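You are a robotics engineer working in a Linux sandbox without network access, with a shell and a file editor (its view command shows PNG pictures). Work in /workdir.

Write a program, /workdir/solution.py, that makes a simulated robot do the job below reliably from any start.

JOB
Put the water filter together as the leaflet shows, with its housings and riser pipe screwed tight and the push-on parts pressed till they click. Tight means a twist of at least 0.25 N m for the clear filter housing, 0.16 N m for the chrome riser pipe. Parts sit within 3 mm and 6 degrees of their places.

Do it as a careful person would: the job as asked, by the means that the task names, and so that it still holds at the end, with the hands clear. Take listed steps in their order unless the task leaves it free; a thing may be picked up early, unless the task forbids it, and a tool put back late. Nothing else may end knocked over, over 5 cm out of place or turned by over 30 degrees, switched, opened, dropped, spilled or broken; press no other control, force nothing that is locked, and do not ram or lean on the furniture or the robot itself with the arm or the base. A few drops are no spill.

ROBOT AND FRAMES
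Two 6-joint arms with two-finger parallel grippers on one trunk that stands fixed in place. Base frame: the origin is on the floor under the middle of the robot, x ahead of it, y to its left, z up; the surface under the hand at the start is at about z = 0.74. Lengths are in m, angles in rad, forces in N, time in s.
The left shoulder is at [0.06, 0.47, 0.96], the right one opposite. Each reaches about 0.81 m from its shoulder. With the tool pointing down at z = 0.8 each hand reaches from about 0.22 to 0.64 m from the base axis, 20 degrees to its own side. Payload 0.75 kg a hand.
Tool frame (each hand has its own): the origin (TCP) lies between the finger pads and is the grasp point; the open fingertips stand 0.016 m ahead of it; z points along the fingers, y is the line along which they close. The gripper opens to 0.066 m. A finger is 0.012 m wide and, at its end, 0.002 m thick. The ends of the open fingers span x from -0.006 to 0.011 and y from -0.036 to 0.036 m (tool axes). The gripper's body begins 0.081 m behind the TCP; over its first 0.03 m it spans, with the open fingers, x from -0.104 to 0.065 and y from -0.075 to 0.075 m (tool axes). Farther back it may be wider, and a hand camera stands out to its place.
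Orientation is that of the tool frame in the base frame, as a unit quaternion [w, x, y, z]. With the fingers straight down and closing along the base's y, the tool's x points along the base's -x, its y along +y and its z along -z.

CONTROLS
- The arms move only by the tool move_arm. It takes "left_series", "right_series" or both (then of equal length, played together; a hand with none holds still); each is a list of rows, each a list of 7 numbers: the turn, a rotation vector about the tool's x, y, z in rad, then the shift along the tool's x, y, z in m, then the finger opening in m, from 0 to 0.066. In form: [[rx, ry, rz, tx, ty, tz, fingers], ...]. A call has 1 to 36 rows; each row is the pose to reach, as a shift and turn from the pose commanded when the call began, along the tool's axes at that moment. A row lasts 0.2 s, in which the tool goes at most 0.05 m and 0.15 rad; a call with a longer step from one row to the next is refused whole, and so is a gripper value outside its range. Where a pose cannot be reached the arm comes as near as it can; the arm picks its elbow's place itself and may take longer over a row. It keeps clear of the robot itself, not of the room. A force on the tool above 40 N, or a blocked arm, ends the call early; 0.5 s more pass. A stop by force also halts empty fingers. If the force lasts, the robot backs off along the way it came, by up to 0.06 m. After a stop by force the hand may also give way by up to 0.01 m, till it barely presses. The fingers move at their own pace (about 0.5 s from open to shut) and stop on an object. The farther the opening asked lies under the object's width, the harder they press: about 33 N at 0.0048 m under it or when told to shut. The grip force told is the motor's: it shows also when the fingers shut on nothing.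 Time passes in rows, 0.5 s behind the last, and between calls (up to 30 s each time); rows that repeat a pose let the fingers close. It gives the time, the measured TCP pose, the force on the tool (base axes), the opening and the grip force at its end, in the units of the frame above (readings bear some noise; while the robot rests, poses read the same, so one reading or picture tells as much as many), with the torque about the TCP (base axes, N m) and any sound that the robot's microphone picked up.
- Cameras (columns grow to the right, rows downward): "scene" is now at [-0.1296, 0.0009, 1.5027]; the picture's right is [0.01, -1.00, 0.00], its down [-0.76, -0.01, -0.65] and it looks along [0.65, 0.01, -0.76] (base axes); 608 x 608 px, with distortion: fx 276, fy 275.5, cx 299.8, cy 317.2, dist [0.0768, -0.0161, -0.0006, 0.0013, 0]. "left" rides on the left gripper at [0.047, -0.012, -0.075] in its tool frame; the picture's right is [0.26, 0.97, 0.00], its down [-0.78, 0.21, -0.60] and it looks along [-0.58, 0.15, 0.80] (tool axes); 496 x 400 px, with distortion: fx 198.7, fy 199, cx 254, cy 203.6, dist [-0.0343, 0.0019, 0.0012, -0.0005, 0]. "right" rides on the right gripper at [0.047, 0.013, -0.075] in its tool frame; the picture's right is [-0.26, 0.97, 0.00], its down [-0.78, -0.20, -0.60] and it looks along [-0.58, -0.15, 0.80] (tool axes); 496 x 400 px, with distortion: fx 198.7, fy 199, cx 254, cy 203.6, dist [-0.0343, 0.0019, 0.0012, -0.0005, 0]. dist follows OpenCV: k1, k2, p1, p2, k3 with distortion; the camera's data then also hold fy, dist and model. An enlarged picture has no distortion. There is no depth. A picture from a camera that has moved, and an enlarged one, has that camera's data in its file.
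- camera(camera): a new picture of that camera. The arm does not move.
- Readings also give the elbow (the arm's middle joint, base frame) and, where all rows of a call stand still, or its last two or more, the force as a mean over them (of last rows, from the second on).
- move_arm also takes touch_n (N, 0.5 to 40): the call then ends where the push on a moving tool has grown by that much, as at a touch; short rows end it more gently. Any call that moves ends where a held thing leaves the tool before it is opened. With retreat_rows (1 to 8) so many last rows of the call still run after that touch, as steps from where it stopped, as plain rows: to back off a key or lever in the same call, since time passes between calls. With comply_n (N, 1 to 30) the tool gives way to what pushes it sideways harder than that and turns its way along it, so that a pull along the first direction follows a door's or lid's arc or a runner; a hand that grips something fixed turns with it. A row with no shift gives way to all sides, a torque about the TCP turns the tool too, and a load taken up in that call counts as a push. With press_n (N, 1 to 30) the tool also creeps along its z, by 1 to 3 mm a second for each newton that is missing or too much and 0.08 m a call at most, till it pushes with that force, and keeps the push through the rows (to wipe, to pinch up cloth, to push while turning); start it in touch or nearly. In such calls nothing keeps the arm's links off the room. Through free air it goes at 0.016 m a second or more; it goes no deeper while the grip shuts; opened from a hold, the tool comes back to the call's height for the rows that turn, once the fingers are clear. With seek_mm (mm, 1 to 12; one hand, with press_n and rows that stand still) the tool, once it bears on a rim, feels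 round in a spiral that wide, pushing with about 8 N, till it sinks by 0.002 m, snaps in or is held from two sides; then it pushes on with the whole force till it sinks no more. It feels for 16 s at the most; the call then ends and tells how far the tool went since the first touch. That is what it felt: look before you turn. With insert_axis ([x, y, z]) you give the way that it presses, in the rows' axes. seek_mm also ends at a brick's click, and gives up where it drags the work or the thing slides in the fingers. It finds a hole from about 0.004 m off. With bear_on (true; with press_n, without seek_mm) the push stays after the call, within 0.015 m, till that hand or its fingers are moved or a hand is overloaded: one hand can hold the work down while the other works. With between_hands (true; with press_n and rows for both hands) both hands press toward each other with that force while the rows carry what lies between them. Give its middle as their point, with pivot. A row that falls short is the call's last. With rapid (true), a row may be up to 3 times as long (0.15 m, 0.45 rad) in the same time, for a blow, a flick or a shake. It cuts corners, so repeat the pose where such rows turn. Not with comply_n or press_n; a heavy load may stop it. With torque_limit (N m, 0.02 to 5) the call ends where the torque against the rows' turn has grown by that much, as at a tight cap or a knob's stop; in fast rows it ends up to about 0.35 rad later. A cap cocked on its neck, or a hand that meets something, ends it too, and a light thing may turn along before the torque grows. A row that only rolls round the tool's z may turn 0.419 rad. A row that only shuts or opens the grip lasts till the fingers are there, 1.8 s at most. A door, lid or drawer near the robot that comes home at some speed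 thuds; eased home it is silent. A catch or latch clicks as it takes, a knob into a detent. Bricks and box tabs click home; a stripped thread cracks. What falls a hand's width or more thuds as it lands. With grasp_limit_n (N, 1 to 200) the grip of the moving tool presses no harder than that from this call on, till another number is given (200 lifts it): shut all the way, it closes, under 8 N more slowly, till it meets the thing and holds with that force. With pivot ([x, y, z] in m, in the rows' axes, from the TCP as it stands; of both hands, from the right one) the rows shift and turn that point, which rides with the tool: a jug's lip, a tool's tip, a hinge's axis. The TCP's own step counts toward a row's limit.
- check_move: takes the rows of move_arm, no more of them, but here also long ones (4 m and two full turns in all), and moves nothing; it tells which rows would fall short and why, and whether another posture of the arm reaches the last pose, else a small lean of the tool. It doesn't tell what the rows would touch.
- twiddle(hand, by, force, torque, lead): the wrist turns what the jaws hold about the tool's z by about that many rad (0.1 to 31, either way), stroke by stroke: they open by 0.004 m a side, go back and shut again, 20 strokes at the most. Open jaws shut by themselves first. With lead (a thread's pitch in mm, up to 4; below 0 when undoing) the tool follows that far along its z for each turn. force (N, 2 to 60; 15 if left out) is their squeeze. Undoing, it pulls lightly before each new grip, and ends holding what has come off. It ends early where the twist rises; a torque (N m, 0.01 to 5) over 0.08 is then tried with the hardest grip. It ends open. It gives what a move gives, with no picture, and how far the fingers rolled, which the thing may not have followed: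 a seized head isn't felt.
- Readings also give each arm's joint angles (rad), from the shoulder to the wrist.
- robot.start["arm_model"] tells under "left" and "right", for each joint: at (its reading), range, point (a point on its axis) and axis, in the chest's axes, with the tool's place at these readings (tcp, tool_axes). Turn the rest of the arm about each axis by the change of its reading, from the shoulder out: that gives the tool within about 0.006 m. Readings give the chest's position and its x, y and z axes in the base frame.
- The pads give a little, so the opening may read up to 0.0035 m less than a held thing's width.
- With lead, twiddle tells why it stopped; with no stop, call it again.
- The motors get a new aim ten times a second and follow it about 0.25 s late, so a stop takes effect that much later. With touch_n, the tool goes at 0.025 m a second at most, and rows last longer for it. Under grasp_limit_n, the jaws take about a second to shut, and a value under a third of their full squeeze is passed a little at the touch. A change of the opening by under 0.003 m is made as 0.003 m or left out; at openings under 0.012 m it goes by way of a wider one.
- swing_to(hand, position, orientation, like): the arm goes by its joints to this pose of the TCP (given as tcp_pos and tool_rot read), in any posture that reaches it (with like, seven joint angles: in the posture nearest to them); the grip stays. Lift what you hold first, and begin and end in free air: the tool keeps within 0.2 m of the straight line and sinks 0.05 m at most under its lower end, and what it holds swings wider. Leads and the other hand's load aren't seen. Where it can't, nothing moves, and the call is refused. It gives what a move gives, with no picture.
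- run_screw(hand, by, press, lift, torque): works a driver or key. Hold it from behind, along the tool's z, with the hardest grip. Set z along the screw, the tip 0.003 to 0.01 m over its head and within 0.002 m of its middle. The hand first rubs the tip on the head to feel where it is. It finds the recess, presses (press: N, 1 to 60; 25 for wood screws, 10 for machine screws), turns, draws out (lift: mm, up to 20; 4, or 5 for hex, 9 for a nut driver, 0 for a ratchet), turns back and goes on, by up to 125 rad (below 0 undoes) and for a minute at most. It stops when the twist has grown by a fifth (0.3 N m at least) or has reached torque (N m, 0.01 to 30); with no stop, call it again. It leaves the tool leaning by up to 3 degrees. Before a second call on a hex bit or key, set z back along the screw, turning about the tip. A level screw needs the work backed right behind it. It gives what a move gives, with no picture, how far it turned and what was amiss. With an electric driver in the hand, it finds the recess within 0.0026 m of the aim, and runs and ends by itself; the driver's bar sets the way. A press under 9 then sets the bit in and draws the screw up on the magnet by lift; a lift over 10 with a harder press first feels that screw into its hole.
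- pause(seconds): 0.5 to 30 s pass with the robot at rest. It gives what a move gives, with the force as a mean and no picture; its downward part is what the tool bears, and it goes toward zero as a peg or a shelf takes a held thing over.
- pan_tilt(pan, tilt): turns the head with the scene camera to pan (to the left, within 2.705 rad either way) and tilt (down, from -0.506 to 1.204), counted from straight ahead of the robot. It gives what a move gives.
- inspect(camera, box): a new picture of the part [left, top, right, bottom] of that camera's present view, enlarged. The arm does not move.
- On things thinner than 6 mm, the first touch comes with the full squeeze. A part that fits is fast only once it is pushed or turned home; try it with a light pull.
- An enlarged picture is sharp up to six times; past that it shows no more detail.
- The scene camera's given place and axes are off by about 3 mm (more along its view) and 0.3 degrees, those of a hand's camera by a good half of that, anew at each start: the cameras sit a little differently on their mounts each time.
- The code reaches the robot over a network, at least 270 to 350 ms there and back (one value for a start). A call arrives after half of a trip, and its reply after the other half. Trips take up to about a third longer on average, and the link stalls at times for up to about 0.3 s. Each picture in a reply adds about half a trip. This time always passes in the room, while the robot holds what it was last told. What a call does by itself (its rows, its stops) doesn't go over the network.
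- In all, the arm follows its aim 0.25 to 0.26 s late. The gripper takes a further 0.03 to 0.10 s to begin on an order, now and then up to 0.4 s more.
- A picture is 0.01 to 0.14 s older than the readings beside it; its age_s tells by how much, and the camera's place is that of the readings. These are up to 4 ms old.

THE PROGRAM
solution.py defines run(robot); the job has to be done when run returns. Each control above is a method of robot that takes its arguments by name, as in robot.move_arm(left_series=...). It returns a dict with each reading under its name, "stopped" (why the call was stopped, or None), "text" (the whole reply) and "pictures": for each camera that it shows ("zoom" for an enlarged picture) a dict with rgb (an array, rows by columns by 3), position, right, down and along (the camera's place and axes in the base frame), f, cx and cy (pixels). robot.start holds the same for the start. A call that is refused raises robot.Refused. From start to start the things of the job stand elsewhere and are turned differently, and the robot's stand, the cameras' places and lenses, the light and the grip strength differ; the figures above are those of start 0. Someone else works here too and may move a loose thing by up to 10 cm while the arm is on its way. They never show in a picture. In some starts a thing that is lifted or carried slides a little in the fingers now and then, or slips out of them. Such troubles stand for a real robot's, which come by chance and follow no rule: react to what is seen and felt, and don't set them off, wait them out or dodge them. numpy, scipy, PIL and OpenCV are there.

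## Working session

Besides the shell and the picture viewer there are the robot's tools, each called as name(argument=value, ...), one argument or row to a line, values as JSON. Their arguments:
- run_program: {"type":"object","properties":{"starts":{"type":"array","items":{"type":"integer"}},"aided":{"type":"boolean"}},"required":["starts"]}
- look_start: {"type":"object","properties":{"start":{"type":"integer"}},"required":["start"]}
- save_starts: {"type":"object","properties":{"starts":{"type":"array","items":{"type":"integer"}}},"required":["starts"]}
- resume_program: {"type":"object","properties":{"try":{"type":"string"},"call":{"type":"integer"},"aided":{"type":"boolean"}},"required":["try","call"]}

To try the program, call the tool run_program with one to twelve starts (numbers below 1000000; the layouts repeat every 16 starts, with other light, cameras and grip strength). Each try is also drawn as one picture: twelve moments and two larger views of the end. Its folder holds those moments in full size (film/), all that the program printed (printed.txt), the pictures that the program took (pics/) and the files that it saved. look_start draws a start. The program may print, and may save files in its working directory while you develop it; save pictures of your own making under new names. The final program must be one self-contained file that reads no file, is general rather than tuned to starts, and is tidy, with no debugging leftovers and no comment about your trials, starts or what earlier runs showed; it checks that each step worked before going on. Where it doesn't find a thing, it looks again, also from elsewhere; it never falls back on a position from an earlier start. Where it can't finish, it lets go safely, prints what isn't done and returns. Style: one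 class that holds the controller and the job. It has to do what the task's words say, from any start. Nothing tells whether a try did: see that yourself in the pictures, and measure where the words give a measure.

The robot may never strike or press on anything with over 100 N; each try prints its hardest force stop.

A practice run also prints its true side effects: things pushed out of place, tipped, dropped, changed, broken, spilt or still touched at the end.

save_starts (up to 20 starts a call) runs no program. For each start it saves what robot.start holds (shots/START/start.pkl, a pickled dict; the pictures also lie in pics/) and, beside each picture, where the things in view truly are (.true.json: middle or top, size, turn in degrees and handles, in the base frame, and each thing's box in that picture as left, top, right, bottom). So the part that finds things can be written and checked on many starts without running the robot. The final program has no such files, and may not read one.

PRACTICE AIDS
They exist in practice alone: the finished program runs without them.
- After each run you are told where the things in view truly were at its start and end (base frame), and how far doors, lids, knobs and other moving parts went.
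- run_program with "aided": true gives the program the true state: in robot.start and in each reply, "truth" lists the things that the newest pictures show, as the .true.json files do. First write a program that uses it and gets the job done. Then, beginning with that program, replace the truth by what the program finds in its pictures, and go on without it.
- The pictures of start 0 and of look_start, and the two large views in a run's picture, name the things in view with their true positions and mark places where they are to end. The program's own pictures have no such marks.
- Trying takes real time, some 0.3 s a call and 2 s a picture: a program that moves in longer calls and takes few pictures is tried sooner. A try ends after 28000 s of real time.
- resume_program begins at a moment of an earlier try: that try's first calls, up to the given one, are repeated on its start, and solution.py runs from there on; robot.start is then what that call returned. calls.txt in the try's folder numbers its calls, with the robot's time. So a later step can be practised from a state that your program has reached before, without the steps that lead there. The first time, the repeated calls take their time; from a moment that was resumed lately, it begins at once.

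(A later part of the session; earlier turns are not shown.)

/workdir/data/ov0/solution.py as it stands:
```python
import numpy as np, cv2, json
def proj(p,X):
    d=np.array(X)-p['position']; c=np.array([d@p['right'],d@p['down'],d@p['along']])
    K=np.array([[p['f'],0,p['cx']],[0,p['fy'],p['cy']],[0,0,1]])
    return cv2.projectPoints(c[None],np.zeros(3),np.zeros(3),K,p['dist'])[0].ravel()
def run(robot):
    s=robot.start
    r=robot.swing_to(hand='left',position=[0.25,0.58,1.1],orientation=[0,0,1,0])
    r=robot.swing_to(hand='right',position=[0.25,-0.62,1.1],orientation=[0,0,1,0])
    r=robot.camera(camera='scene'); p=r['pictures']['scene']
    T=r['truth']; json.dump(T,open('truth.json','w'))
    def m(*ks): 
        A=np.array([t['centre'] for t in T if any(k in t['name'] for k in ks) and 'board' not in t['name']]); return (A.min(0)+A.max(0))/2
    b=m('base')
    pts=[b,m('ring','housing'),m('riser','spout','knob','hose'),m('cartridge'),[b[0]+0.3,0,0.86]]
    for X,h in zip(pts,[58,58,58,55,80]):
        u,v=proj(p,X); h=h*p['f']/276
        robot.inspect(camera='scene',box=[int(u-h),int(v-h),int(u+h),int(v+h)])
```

View /workdir/tmp/a.png

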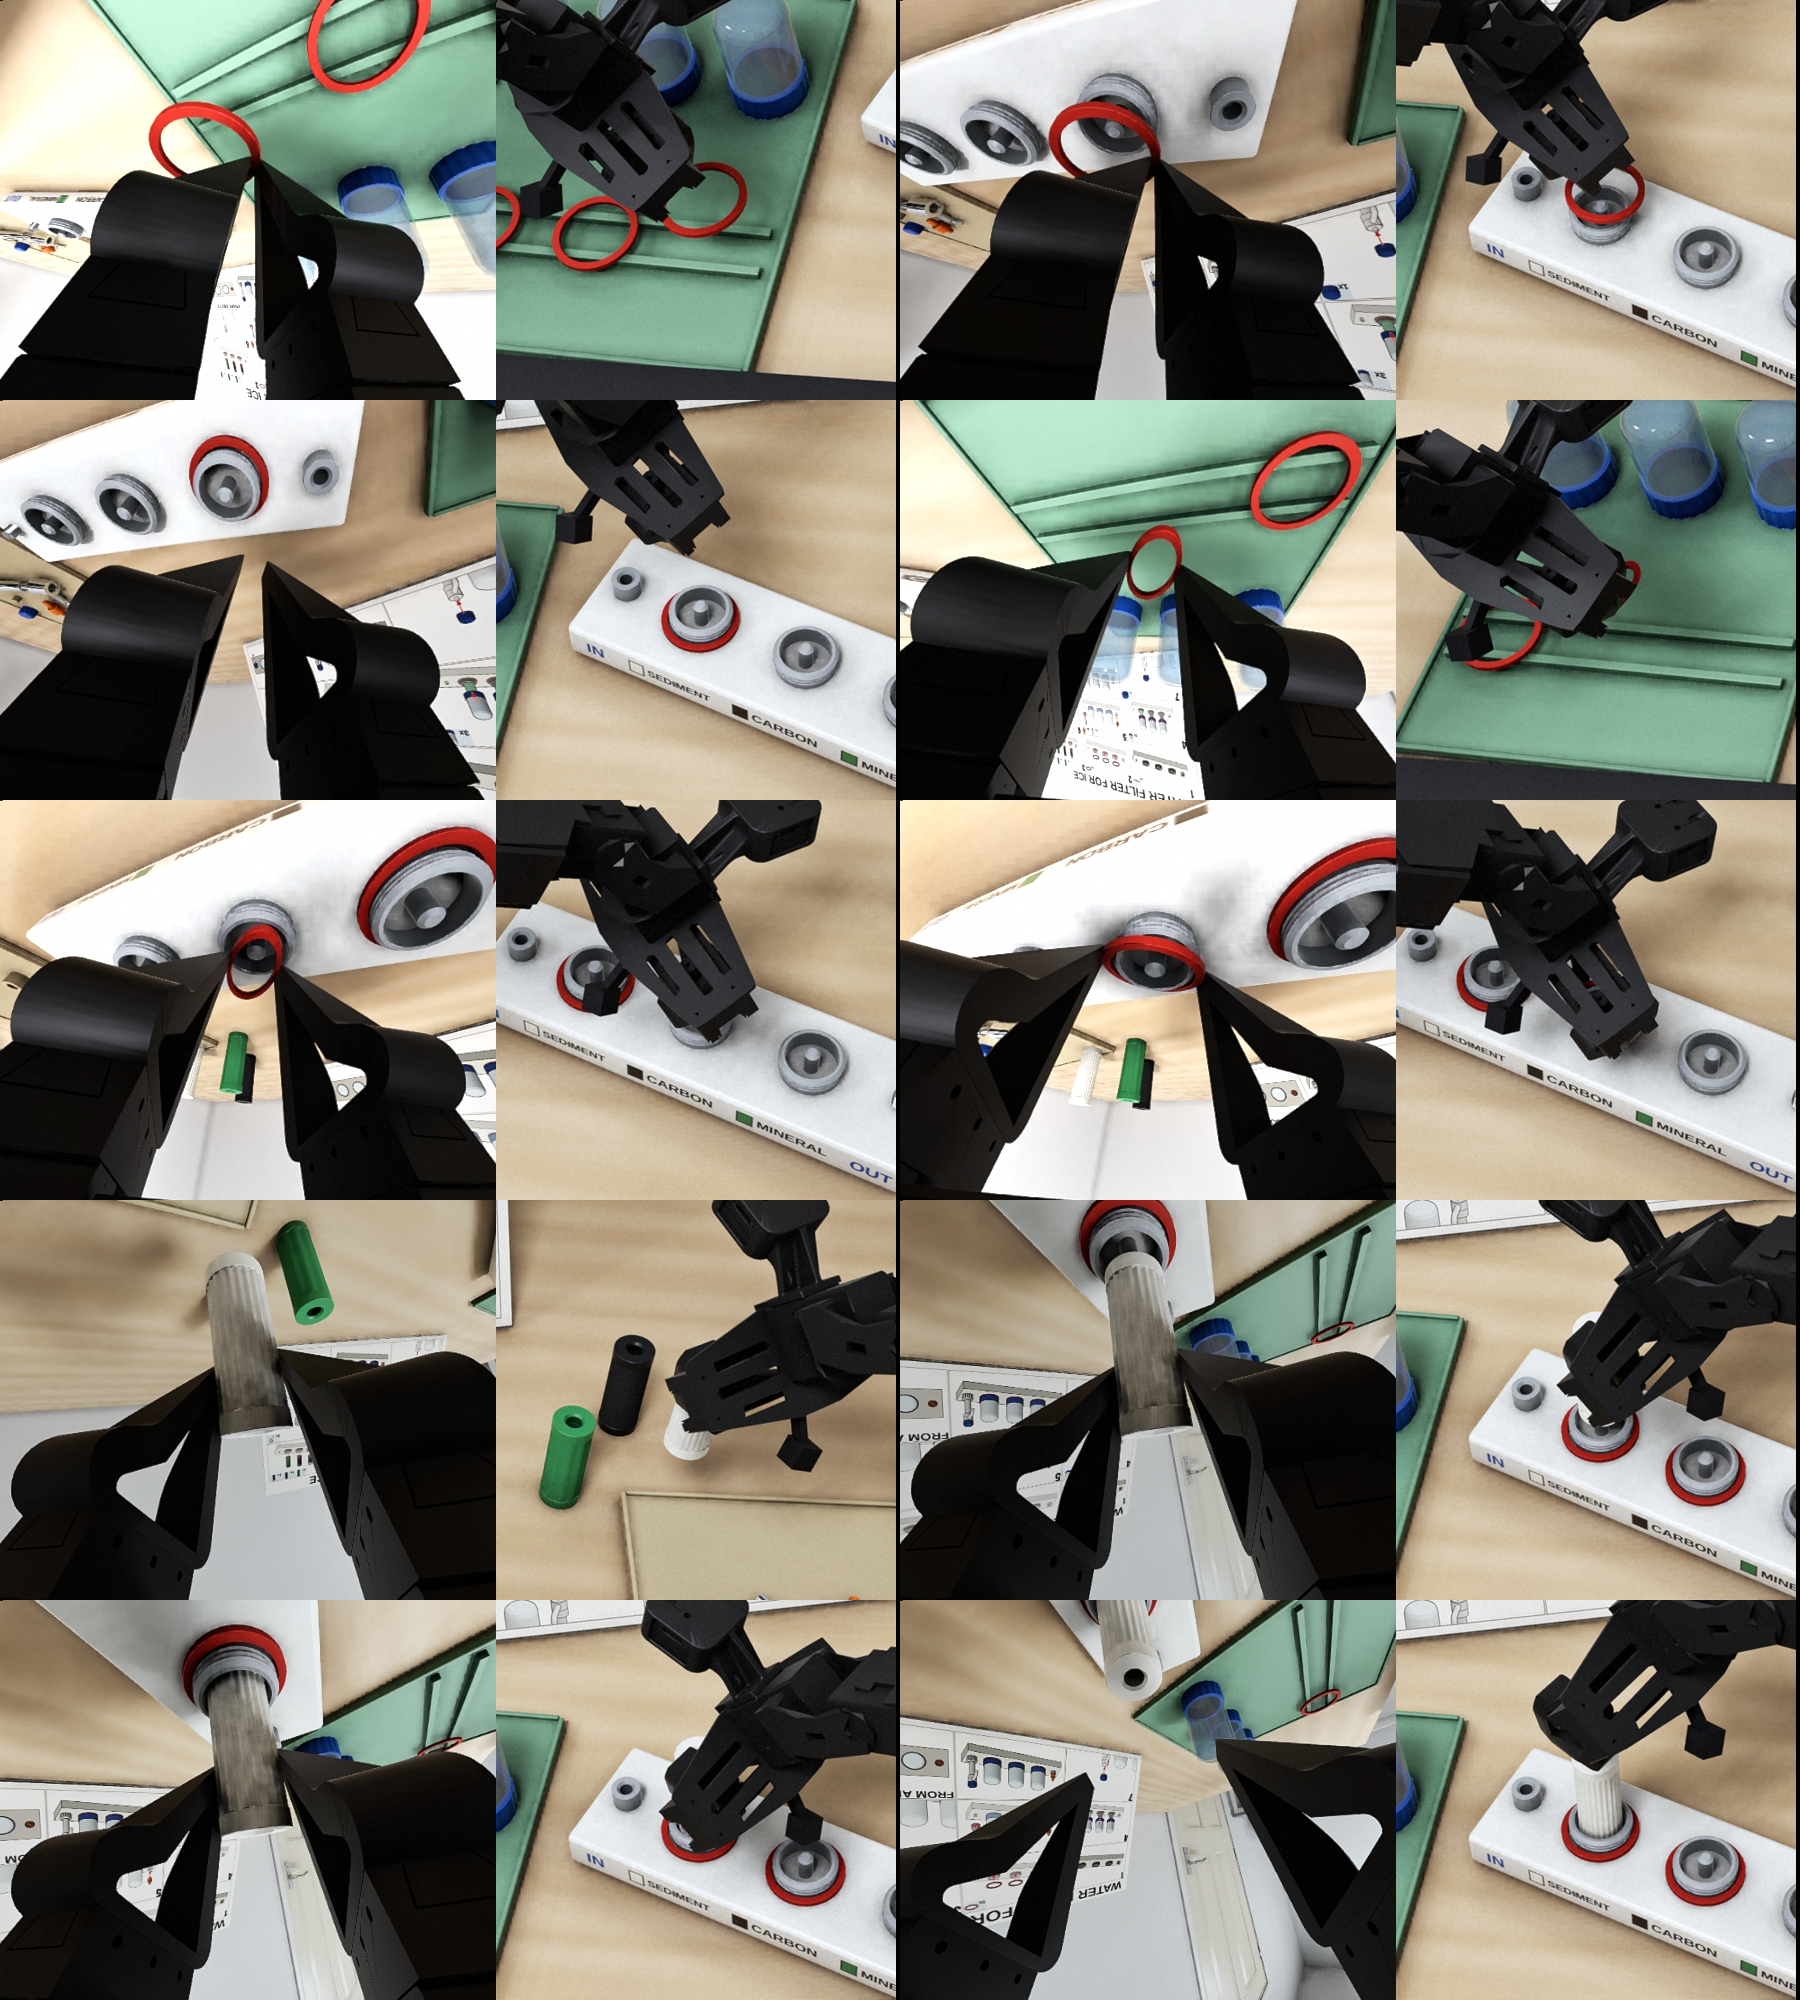

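```bash
cd /workdir; cat tools.sh mk.sh; wc -l src/*; cat src/kin.py
```

```text
last(){ ls -d /workdir/runs/* | tail -1; }
cd /workdir; (cat src/kin.py; grep -v '^from kin' src/vis1.py; cat src/core.py src/$1.py) > solution.py; python3 -m py_compile solution.py
  111 src/core.py
   27 src/dev.py
   26 src/exp1.py
   13 src/exp10.py
   46 src/exp11.py
   22 src/exp11b.py
   21 src/exp2.py
   30 src/exp3.py
   13 src/exp4.py
   44 src/exp5.py
   17 src/exp6.py
   24 src/exp7.py
   16 src/exp8.py
   18 src/exp9.py
   49 src/kin.py
   24 src/t1.py
   27 src/vis0.py
  122 src/vis1.py
  650 total
import numpy as np, cv2
from scipy.spatial.transform import Rotation as Rot
def rx(a): c,s=np.cos(a),np.sin(a); return np.array([[1,0,0],[0,c,-s],[0,s,c]])
def ry(a): c,s=np.cos(a),np.sin(a); return np.array([[c,0,s],[0,1,0],[-s,0,c]])
def rz(a): c,s=np.cos(a),np.sin(a); return np.array([[c,-s,0],[s,c,0],[0,0,1]])
def pose(R,p):
    T=np.eye(4); T[:3,:3]=R; T[:3,3]=p; return T
def inv(T): return pose(T[:3,:3].T,-T[:3,:3].T@T[:3,3])
def quat(R): x,y,z,w=Rot.from_matrix(R).as_quat(); return [w,x,y,z]
def qmat(q): return Rot.from_quat([q[1],q[2],q[3],q[0]]).as_matrix()
def rvec(R): return Rot.from_matrix(R).as_rotvec()
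def rmat(v): return Rot.from_rotvec(v).as_matrix()
SG={'left':-1,'right':1}
SH={'left':np.array([0.06,0.47,0.96]),'right':np.array([0.06,-0.47,0.96])}
TOOL=np.array([[0,0,1],[0,1,0],[-1,0,0.]])
LIM=np.array([[-3.054,3.054],[-1.815,1.222],[0.035,3.107],[-3.054,3.054],[-1.833,2.199],[-3.054,3.054]])
def fk(h,q):
    s=SG[h]; R=rz(s*q[0])@ry(q[1]); p=SH[h]+R@[0.06,0,0.3]
    R=R@ry(q[2]-np.pi/2); p=p+R@[0.3,0,0]
    R=R@rx(s*q[3])@ry(q[4])@rx(s*q[5]); p=p+R@[0.2,0,0]
    return pose(R@TOOL,p)
def ik(h,T):
    s=SG[h]; w=T[:3,3]-0.2*T[:3,2]-SH[h]; hd=np.arctan2(w[1],w[0]); r=np.hypot(w[0],w[1]); d=np.linalg.norm(w)
    a=np.hypot(0.06,0.3); off=np.arctan2(0.06,0.3)
    if d>a+0.3-1e-4: return []
    A=np.arccos((a*a+d*d-0.09)/(2*a*d)); B=np.arccos((a*a+0.09-d*d)/(2*a*0.3))
    q2=np.arctan2(r,w[2])-A-off; q3=np.pi-B+off
    M=(rz(hd)@ry(q2+q3-np.pi/2)).T@T[:3,:3]@TOOL.T
    out=[]
    for k in (1,-1):
        q5=k*np.arccos(np.clip(M[0,0],-1,1)); q4=np.arctan2(k*M[1,0],-k*M[2,0]); q6=np.arctan2(k*M[0,1],k*M[0,2])
        q=np.array([s*hd,q2,q3,s*q4,q5,s*q6])
        if np.all(q>LIM[:,0]) and np.all(q<LIM[:,1]): out.append(q)
    return out
def tool(heading,tilt,roll=0):
    "tool z leans by tilt from straight down toward heading; roll 0 = camera on the under/near side"
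    return rz(heading)@ry(np.pi/2-tilt)@TOOL@rz(roll)
def q6(j): return np.array([j[0],j[1],j[3],j[4],j[5],j[6]])
def q7(q): return [float(v) for v in (q[0],q[1],0,q[2],q[3],q[4],q[5])]
def jac(h,q):
    T=fk(h,q); J=np.zeros((6,6))
    for j in range(6):
        d=np.zeros(6); d[j]=1e-6; U=fk(h,q+d); J[:3,j]=(U[:3,3]-T[:3,3])/1e-6; J[3:,j]=rvec(U[:3,:3]@T[:3,:3].T)/1e-6
    return J
def qest(h,r):
    q=q6(r[h+'_joint angles']); T=fk(h,q); J=jac(h,q)
    e=np.r_[np.array(r[h+'_tcp_pos'])-T[:3,3],rvec(qmat(r[h+'_tool_rot'])@T[:3,:3].T)]
    w=np.array([1/.15]*3+[1/.8]*3)
    return q+np.linalg.lstsq(np.vstack([J*w[:,None],np.eye(6)/.8]),np.r_[e*w,np.zeros(6)],rcond=None)[0]
```

```bash
cd /workdir; cat src/vis1.py; cat src/core.py; cat src/t1.py
```

```text
from kin import *
from scipy.ndimage import gaussian_filter1d
def campose(p):
    R=np.column_stack([p['right'],p['down'],p['along']]); U,_,V=np.linalg.svd(R); return pose(U@V,p['position'])
def apply(T,X): return X@T[:3,:3].T+T[:3,3]
def unit(v): return v/(np.linalg.norm(v,axis=-1,keepdims=True)+1e-12)
def proj(p,c):
    z=np.maximum(c[...,2],1e-3); x,y=c[...,0]/z,c[...,1]/z
    if p.get('dist') is not None:
        k1,k2,p1,p2,k3=p['dist']; r=np.minimum(x*x+y*y,4); k=1+r*(k1+r*(k2+r*k3))
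        x,y=x*k+2*p1*x*y+p2*(r+2*x*x),y*k+p1*(r+2*y*y)+2*p2*x*y
    return np.stack([p['f']*x+p['cx'],p.get('fy',p['f'])*y+p['cy']],-1)
def delta(x): return pose(rmat(x[:3]),x[3:6])
SUB=(np.arange(4)+.5)/4
def lathe(profile,creases=(),at=np.eye(4),counts=None):
    "profile: (r,z) in mm from the bottom of the axis round the outside to its top"
    pr=np.array(profile,float)/1000; z0=pr[:,1].min()-.001
    solid=np.zeros((int((pr[:,1].max()-z0)*4000)+5,int(pr[:,0].max()*4000)+5),np.uint8)
    cv2.fillPoly(solid,[np.round((pr-[0,z0])*4000).astype(np.int32)],1)
    solid=cv2.erode(solid,np.ones((3,3)))>0
    d=np.diff(pr,axis=0); ln=np.linalg.norm(d,axis=1)
    counts=counts or (np.maximum(8,np.round(pr[:,0]*2*np.pi/.006)).astype(int),np.round(ln/.006).astype(int))
    return dict(pr=pr,n=np.c_[d[:,1],-d[:,0]]/ln[:,None],solid=solid,z0=z0,at=at,creases=creases,counts=counts)
def lathe_edges(L,eye):
    e=apply(inv(L['at']),eye); pr,nn=L['pr'],L['n']; out=[]
    def ring(a): return np.stack([np.cos(a),np.sin(a),0*a],-1)
    Z=np.array([0,0,1.])
    for k in range(1,len(pr)-1):
        n=L['counts'][0][k]; u=ring((np.arange(n)[:,None]+SUB)*2*np.pi/n); P=pr[k,0]*u+pr[k,1]*Z; v=unit(e-P).mean(1); um=unit(u.mean(1))
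        f=[((nn[j,0]*um+nn[j,1]*Z)*v).sum(1) for j in (k-1,k)]
        convex=nn[k-1,0]*nn[k,1]-nn[k-1,1]*nn[k,0]>0
        contour=(f[0]*f[1]<0)&convex; crease=(f[0]>0)&(f[1]>0)&(k in L['creases'])
        m=nn[k-1]+nn[k]; out.append((P,np.cross(Z,u),m[0]*u+m[1]*Z,contour|crease,contour))
    for k in range(len(pr)-1):
        n=L['counts'][1][k]
        if n==0 or nn[k,0]<.3: continue
        c=(pr[k,0]-nn[k,1]*(e[2]-pr[k,1])/nn[k,0])/max(np.hypot(e[0],e[1]),1e-6)
        t=((np.arange(n)[:,None]+SUB)/n)[...,None]; rz_=pr[k]+t*(pr[k+1]-pr[k])
        for s in (-1,1):
            u=ring(np.arctan2(e[1],e[0])+s*np.arccos(np.clip(c,-1,1))); P=rz_[...,:1]*u+rz_[...,1:]*Z
            ok=np.full(n,abs(c)<.98); out.append((P,0*P+nn[k,0]*Z-nn[k,1]*u,0*P+nn[k,0]*u+nn[k,1]*Z,ok,ok))
    P,T,N,ok,contour=[np.concatenate(a) for a in zip(*out)]; R=L['at'][:3,:3]
    return apply(L['at'],P),T@R.T,N@R.T,ok,contour
def inside(L,X):
    X=apply(inv(L['at']),X); i=np.round((X[...,2]-L['z0'])*4000).astype(int); j=np.round(np.hypot(X[...,0],X[...,1])*4000).astype(int); S=L['solid']
    return S[np.clip(i,0,len(S)-1),np.minimum(j,S.shape[1]-1)]
def slab_edges(g,eye):
    a,b,h,r=g; out=[]
    for half,side,u,N in ((a,b,[1,0,0],[0,1,0]),(a,b,[1,0,0],[0,-1,0]),(b,a,[0,1,0],[1,0,0]),(b,a,[0,1,0],[-1,0,0])):
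        u,N=np.array(u,float),np.array(N,float); n=50 if half>.1 else 14; A=N*(side-r)+[0,0,h-r]
        e=eye-A; e-=u*(e@u); D=np.linalg.norm(e); e/=D; w=np.cross(u,e); w*=np.sign(w@N); o=r/D*e+np.sqrt(1-(r/D)**2)*w
        P=A+r*o+u*((np.arange(n)[:,None]+SUB)/n*2-1)[...,None]*(half-.005); ok=np.full(n,o[2]>0)
        out.append((P,0*P+u,0*P+o,ok,ok))
    return [np.concatenate(a) for a in zip(*out)]
STEPS=np.r_[np.arange(1,8),np.geomspace(8,130,22)][:,None,None]/1000
def edges(shape,eye):
    parts=[lathe_edges(L,eye) for L in shape['lathes']]+([slab_edges(shape['slab'],eye)] if 'slab' in shape else [])
    P,T,N,ok,contour=[np.concatenate(a) for a in zip(*parts)]
    M=P[ok][:,1:3].mean(1); X=M+STEPS*unit(eye-M); hid=np.zeros(len(M),bool)
    for L in shape['lathes']: hid|=inside(L,X).any(0)
    ok[ok]=~hid
    return P,T,N,ok,contour
MIX=np.array([[.2,.25,.15],[.7,-.7,0],[.4,.4,-.8]],np.float32)
def feat(p):
    if 'feat' not in p: p['feat']=p['rgb'].astype(np.float32)@MIX.T
    return p['feat']
def image_edges(p,C,shape):
    "C: pose of the shape in the camera"
    P,T,N,ok,contour=edges(shape,inv(C)[:3,3]); c=apply(C,P); uv=proj(p,c)
    t=proj(p,c+1e-4*T@C[:3,:3].T)-uv; ok&=np.linalg.norm(t,axis=2).min(1)>.25e-4*p['f']/np.abs(c[:,0,2]); t=unit(t); n=np.stack([t[...,1],-t[...,0]],-1)
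    n*=np.sign(((proj(p,c+1e-4*N@C[:3,:3].T)-uv)*n).sum((1,2))+1e-12)[:,None,None]
    H,W=p['rgb'].shape[:2]; ok&=((uv>3)&(uv<[W-4,H-4])).all((1,2))&(c[:,0,2]>.02)
    if 'mask' in p: ok&=~p['mask'][np.clip(uv[...,1].astype(int),0,H-1),np.clip(uv[...,0].astype(int),0,W-1)].any(1)
    return P,uv,n,ok,contour
def profile(p,uv,n,L,blur=.7):
    s=np.arange(-L,L+.25,.5); q=(uv[:,:,None]+s[:,None]*n[:,:,None]).astype(np.float32).reshape(-1,len(s),2)
    v=cv2.remap(feat(p),q,None,cv2.INTER_LINEAR,borderMode=cv2.BORDER_REPLICATE).reshape(len(uv),4,len(s),3).mean(1)
    return s,gaussian_filter1d(v,blur*2,axis=1,order=1,mode='nearest')*2
def peaks(s,g,sigma):
    m=np.linalg.norm(g,axis=2); top=(m[:,1:-1]>=m[:,:-2])&(m[:,1:-1]>m[:,2:])
    sc=top*np.sqrt(m[:,1:-1])*np.exp(-.5*(s[1:-1]/sigma)**2); k=sc.argmax(1)+1; r=np.arange(len(k))
    a,b,c=m[r,k-1],m[r,k],m[r,k+1]
    return s[k]+.25*np.clip((a-c)/(a-2*b+c-1e-9),-1,1),b*top[r,k-1]
def shifts(p,uv,n,reach,blur):
    key=('grad',blur)
    if key not in p:
        f=cv2.GaussianBlur(feat(p),(0,0),blur); p[key]=np.stack([cv2.Sobel(f,-1,1,0),cv2.Sobel(f,-1,0,1)],-1)*(blur/8)
        if 'mask' in p: p[key][p['mask']]=0
    G=p[key]; H,W=G.shape[:2]; a=np.arange(-reach,reach+.1,blur); S=np.stack(np.meshgrid(a,a),-1).reshape(-1,2)
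    q=np.round(uv[None,:,1::2]+S[:,None,None]).astype(int); g=G[np.clip(q[...,1],0,H-1),np.clip(q[...,0],0,W-1)]
    m=np.linalg.norm(np.einsum('sgkcd,gkd->sgc',g,n[:,1::2].astype(np.float32)),axis=2)/2
    return S,(m/(m+8)).sum(1)
def refine(p,C,shape,sig,C0=None,rounds=((8,4),(6,2.5),(4,1.5),(3,1),(3,.8))):
    "perturbation in the camera frame"
    C0=C if C0 is None else C0
    for L,sg in rounds:
        P,uv,n,ok,_=image_edges(p,C,shape); P,uv,n=P[ok],uv[ok],n[ok]
        if len(P)<10: return C,0,0,np.eye(6)
        off,m=peaks(*profile(p,uv,n,L),sg); c=apply(C,P)
        J=np.array([((proj(p,apply(delta(e*1e-5),c))-uv)*n).sum(2).mean(1)/1e-5 for e in np.eye(6)]).T
        D=C@inv(C0); x0=np.r_[rvec(D[:3,:3]),D[:3,3]]; x=np.zeros(6)
        for it in range(5):
            r=off-J@x; w=m/(m+8)/(1+(r/(sg*.5))**2)/(sg*.5)**2
            A=J.T@(J*w[:,None])+np.diag(1/sig**2); x=np.linalg.solve(A,J.T@(w*off)-x0/sig**2)
        C=delta(x)@C
    return C,(m/(m+8)*np.exp(-.5*(r/.6)**2)).sum(),len(m),np.linalg.inv(A)
def locate(p,C,shape,reach,sig):
    cands=[]
    for roll in (-.06,-.03,0,.03,.06):
        D=delta(np.array([0,0,roll,0,0,0]))@C; P,uv,n,ok,_=image_edges(p,D,shape)
        S,sc=shifts(p,uv[ok],n[ok],reach,2); k=sc.argmax(); c=apply(D,P[ok]).reshape(-1,3)[::4]; u=proj(p,c)
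        J=np.array([(proj(p,apply(delta(e*1e-5),c))-u).ravel()/1e-5 for e in np.eye(6)]).T
        x=np.linalg.solve(J.T@J/900+np.diag(1/sig**2),J.T@np.tile(S[k],len(c))/900)
        cands.append((sc[k],delta(x)@D))
    cands.sort(key=lambda c:-c[0])
    return max((refine(p,D,shape,sig,C) for _,D in cands[:3]),key=lambda r:r[1])
def draw(p,C,shape,k=1,im=None):
    P,uv,n,ok,contour=image_edges(p,C,shape)
    im=cv2.resize(p['rgb'],None,fx=k,fy=k,interpolation=cv2.INTER_CUBIC) if im is None else im
    for u,c in zip(uv[ok],contour[ok]):
        for v in u: im[int(round((v[1]+.5)*k-.5)),int(round((v[0]+.5)*k-.5))]=(255,0,0) if c else (255,255,0)
    return im
import pickle,time
np.set_printoptions(precision=1,suppress=True,linewidth=190)
Z=np.array([0,0,1.])
def frames(h,q):
    s=SG[h]; R=rz(s*q[0]); ax=[np.array([0,0,s]),R[:,1],R[:,1]]; R=R@ry(q[1]); e=SH[h]+R@[0.06,0,0.3]
    R=R@ry(q[2]-np.pi/2); p=e+R@[.3,0,0]; ax+=[s*R[:,0]]; R=R@rx(s*q[3]); ax+=[R[:,1]]; R=R@ry(q[4]); ax+=[s*R[:,0]]
    return np.array(ax),np.array([SH[h],SH[h],e,p,p,p]),R@rx(s*q[5])@TOOL
def slack(h,q):
    ax,pt,R=frames(h,q); M=[(.8,pt[1]+.75*(pt[2]-pt[1]),1),(.75,pt[2]+.62*(pt[3]-pt[2]),2),(.85,pt[3]+R@[-.01,0,.085],5)]
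    g=np.array([sum(ax[j]@np.cross(c-pt[j],-9.81*m*Z) for m,c,k in M if k>=j) for j in range(6)])
    return (np.array([0,4.2,0,0,0,0])-np.array([0,3.15,1.7,12,12,12])*g)/1000,(np.array([1.7,7.4,5,4,4.8,2.8])+np.array([0,.85,.6,0,0,0])*abs(g))/1000
def near(h,T,q):
    return min(ik(h,T),key=lambda a:abs(a-q).sum(),default=None)
def at(x=0,y=0,z=0): return pose(np.eye(3),[x,y,z])
def base_shape():
    boss=[(0,31),(21.3,31),(21.3,42),(19,43.8),(17.16,43.8),(17.16,32),(4.96,32),(4.96,46),(3,48),(0,48)]
    Ls=[lathe(boss,(4,7),at(k*.078)) for k in (-1,0,1)]
    Ls.append(lathe([(0,31),(9.9,31),(9.9,44),(6.5,44),(4.42,42.2),(4.42,33),(0,33)],(4,),at(-.136)))
    Ls.append(lathe([(0,31),(5.1,31),(5.1,40),(3.5,41.7),(0,41.7)],(),at(.138)))
    return dict(lathes=Ls,slab=np.array([158,45.22,32.1,7.7])/1000)
class Core:
    def __init__(s,robot):
        s.robot=robot; s.r=robot.start; s.q={h:qest(h,s.r) for h in SG}; s.cmd={h:fk(h,s.q[h]) for h in SG}; s.op={h:s.r[h+'_opening'] for h in SG}
        s.mount={h:inv(s.cmd[h])@campose(s.r['pictures'][h]) for h in SG}; s.bias={h:np.zeros(6) for h in SG}
        s.slot={'scene':3,'left':9,'right':21}
        sig=np.r_[1,1,1,[.005]*3,.003,.003,.005,[.012,.008,.012,.015,.03,.015,.003,.003,.003,.0015,.0015,.002]*2]
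        s.x=np.zeros(33); s.x[[13,25]]=.025; s.P=np.diag(sig**2); s.shape=base_shape()
    def off(s,h,x=None): return (s.x if x is None else x)[s.slot[h]:][:6]
    def tcp(s,h): return fk(h,s.q[h]+s.off(h))
    def base(s,x=None): x=s.x if x is None else x; return pose(rz(x[2]),[x[0],x[1],.74])
    def cam(s,p,x=None):
        x=s.x if x is None else x; h=p['name']; k=s.slot[h]
        if h=='scene': return p['rig']@delta(x[k:k+6])@p['lens']
        return fk(h,p['q']+x[k:k+6])@s.mount[h]@delta(x[k+6:k+12])@p['lens']
    def picture(s,name,box=None):
        r=s.robot.camera(camera=name); p=r['pictures'][name]; s.truth=r.get('truth'); p.update(name=name,rig=campose(p),lens=np.eye(4))
        if name!='scene':
            p['q']=near(name,p['rig']@inv(s.mount[name]),s.q[name]); s.q[name]=p['q']
            dark=(cv2.blur(p['rgb'].max(2),(3,3))<75).astype(np.uint8); n,lab=cv2.connectedComponents(dark)
            p['mask']=cv2.dilate(np.isin(lab,[k for k in (lab[330,5],lab[395,480],lab[395,30]) if k]).astype(np.uint8),np.ones((9,9)))>0
        return p
    def zoom(s,p,X,size):
        c=apply(inv(s.cam(p)),X); u=proj(p,c); r=max(size/2*p['f']/np.linalg.norm(c),40)
        z=s.robot.inspect(camera=p['name'],box=[int(max(0,u[0]-r)),int(max(0,u[1]-r)),int(u[0]+r),int(u[1]+r)])['pictures']['zoom']
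        z.update(name=p['name'],rig=p['rig'],lens=pose(p['rig'][:3,:3].T@campose(z)[:3,:3],[0,0,0]),q=p.get('q')); return z
    def sight(s,p,reach=30):
        def pred(x): return inv(s.cam(p,x))@s.base(x)
        sig=np.array([.04]*3+[.007]*3) if p['name']!='scene' else np.array([.01]*3+[.006]*3)
        C,sc,n,cov=locate(p,pred(s.x),s.shape,reach,sig)
        if n<40 or sc<.3*n: print('no sight',sc,n); return False
        def err(x): D=C@inv(pred(x)); return np.r_[rvec(D[:3,:3]),D[:3,3]]
        R=cov*9+np.diag([.001]*3+[.0002]*3)**2; x=s.x.copy(); e0=err(x)
        for it in range(2):
            e=err(x); H=np.array([(e-err(x+d*1e-6))/1e-6 for d in np.eye(len(x))]).T; S=H@s.P@H.T+R; K=s.P@H.T@np.linalg.inv(S); v=e+H@(x-s.x); x=s.x+K@v
        s.x=x; s.P=s.P-K@S@K.T; s.P=(s.P+s.P.T)/2
        print('sight',p['name'],'%.2f'%(sc/n),n,'chi %.1f'%(v@np.linalg.solve(S,v)),'e',e0*1e3,'base',s.x[:2]*1e3,'%.2f'%np.degrees(s.x[2]))
        return True
    def read(s,r):
        s.r=r; s.q={h:qest(h,r) for h in SG}; return r
    def swing(s,h,T,like=None):
        q=min(ik(h,T),key=lambda q:abs(q[3])) if like is None else near(h,T,like)
        q=q-s.off(h); q=q+slack(h,q)[0]; U=fk(h,q)
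        s.read(s.robot.swing_to(hand=h,position=[float(v) for v in U[:3,3]],orientation=quat(U[:3,:3]),like=q7(q))); s.cmd[h]=U
    def send(s,h,Q,ops=None,**kw):
        rows=[]
        for k,q in enumerate(Q):
            D=inv(s.cmd[h])@fk(h,q); rows.append([float(v) for v in (*rvec(D[:3,:3]),*D[:3,3],s.op[h] if ops is None else ops[k])])
        s.read(s.robot.move_arm(**{h+'_series':rows},**kw)); s.cmd[h]=fk(h,Q[-1]); s.op[h]=rows[-1][6]
        if s.r['stopped'] or 'press_n' in kw: s.cmd[h]=fk(h,s.q[h])
        return s.r
    def follow(s,h,path,op=None,hold=0,learn=True,**kw):
        q=s.q[h]; Q=[]; c,w=slack(h,q); qc=near(h,s.cmd[h],q); side=np.clip((qc-q-c-s.bias[h])/w,-1,1)
        for T in path:
            n=near(h,T,q+s.off(h))-s.off(h); side=np.clip(side+(n-q)/.0006,-1,1); q=n; c,w=slack(h,q); Q.append(q+c+s.bias[h]+side*w)
        if op is not None: s.op[h]=op
        s.send(h,Q+Q[-1:]*hold,**kw)
        if learn and not s.r['stopped']: s.bias[h]=np.clip(s.bias[h]+.4*(q-s.q[h]),-.008,.008)
        return s.r
    def line(s,A,B,step=.02,turn=.1):
        v=rvec(B[:3,:3]@A[:3,:3].T); d=B[:3,3]-A[:3,3]; n=int(max(2,np.ceil(np.linalg.norm(d)/step),np.ceil(np.linalg.norm(v)/turn)))
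        return [pose(rmat(v*k/n)@A[:3,:3],A[:3,3]+d*k/n) for k in range(1,n+1)]
    def move(s,h,T,step=.02,**kw): return s.follow(h,s.line(s.tcp(h),T,step),**kw)
    def settle(s,h,T,tol=.0005,tries=4):
        for k in range(tries):
            if np.linalg.norm(s.tcp(h)[:3,3]-T[:3,3])<tol: break
            s.move(h,T)
    def grip(s,h,op,**kw):
        s.op[h]=op; return s.send(h,[near(h,s.cmd[h],s.q[h])],**kw)
    def note(s):
        return ' | '.join(l for l in s.r['text'].split('\n') if not l.startswith(('left_','right_','chest','head pan','time_s')) and 'joints allow' not in l)
    def show(s,h,tag='',T=None):
        r=s.r; U=s.tcp(h)
        print(tag,'t',r['time_s'],'pos',U[:3,3]*1e3,*(() if T is None else ('err',(U[:3,3]-T[:3,3])*1e3,np.degrees(rvec(U[:3,:3]@T[:3,:3].T)))),'F',r[h+'_ft_force'],'M',r[h+'_moment'],'op',r[h+'_opening'],r[h+'_grip_force'],s.note())
    def find(s,name): return [t for t in s.truth if name in t['name']]
    def tell(s,name,cam='scene'):
        s.picture(cam); print('  truth',[(t['centre'],t['yaw'],t['tilt']) for t in s.find(name)])
    def park(s,h): s.swing(h,pose(tool(0,0),[0.25,-SG[h]*0.6,1.1]))
    def begin(s,hands=('left','right')):
        for h in SG: s.park(h)
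        p=s.picture('scene'); s.first=s.truth; t=s.find('base')[0]; s.x[:3]=[*t['centre'][:2],np.radians(t['yaw'])]; s.P[:3,:3]=np.eye(3)*.01**2
        s.sight(s.zoom(p,s.base()[:3,3],.36))
        for h in hands:
            B=s.base()[:3,3]+.04*Z; hd=np.arctan2(*(B-SH[h])[1::-1]); poses=[]
            for roll,dh,tilt in ((0,0,.3),(1.5,.6,.6),(-1.5,-.6,.6),(2.7,0,.9)):
                R=tool(hd+dh,tilt,roll); M=s.mount[h]
                for dist in (.2,.24,.28,.32):
                    T=pose(R,B-R@(M[:3,3]+M[:3,:3]@unit(np.array([0,-.5,1]))*dist))
                    if T[2,3]>.88 and any(abs(q[3])<1.8 and q[2]>.6 for q in ik(h,T)): poses.append(T); break
            for T in poses: s.swing(h,T); s.sight(s.picture(h))
            s.park(h)
            print(h,'cal',s.x[s.slot[h]:][:12]*1e3,'sd',np.sqrt(np.diag(s.P))[s.slot[h]:][:12]*1e3)
K=np.array([72,255,380,100,130,10])
class Test(Core):
    def where(s,name,X=None,look=True):
        if look: s.picture('scene')
        L=s.find(name); b=[t for t in s.first if 'base' in t['name']][0]
        C=[np.array(t['centre'])+np.r_[s.x[:2]-b['centre'][:2],0] for t in L]
        if not C: print('not seen',name); return X
        k=0 if X is None else int(np.argmin([np.linalg.norm(c-X) for c in C])); s.tilt=(L[k]['tilt'],L[k]['yaw']); return C[k]
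    def head(s,h,P): return np.arctan2(*(P-SH[h])[1::-1])
    def snap(s,h,X,size=.12):
        p=s.picture(h); t=s.truth; z=s.zoom(s.picture('scene'),X,size); s.truth=s.truth+[a for a in t if a['name'] not in [b['name'] for b in s.truth]]; s.shots.append((p['rgb'],z['rgb']))
    def rel(s,name,X,tag=''):
        C=s.where(name,X,False); print('   ',tag,name,'rel',(C-X)*1e3,s.tilt)
    def pick(s,h,T,op,wide=.066,**kw):
        s.swing(h,at(z=.1)@T); s.move(h,at(z=.02)@T,op=wide); s.settle(h,at(z=.02)@T,.001); s.move(h,T); s.grip(h,op,**kw); s.show(h,'grip',T)
    def press(s,h,T,f,n=4,hold=2):
        q=near(h,T,s.q[h]+s.off(h))-s.off(h); c,w=slack(h,q); J=jac(h,q); side=np.clip(np.linalg.solve(J,[0,0,-1,0,0,0])*3,-1,1)
        qc=q+c+s.bias[h]+side*w+J[:3].T@(-f*Z)/K; q0=near(h,s.cmd[h],q)
        return s.send(h,[q0+(qc-q0)*min(k/n,1) for k in range(1,n+hold+1)])
    def save(s):
        from PIL import Image
        W=Image.new('RGB',(1800,400*((len(s.shots)+1)//2)))
        for k,(a,b) in enumerate(s.shots): W.paste(Image.fromarray(a),(k%2*900,k//2*400)); W.paste(Image.fromarray(b).resize((400,400)),(k%2*900+496,k//2*400))
        W.save('shots.png')
```

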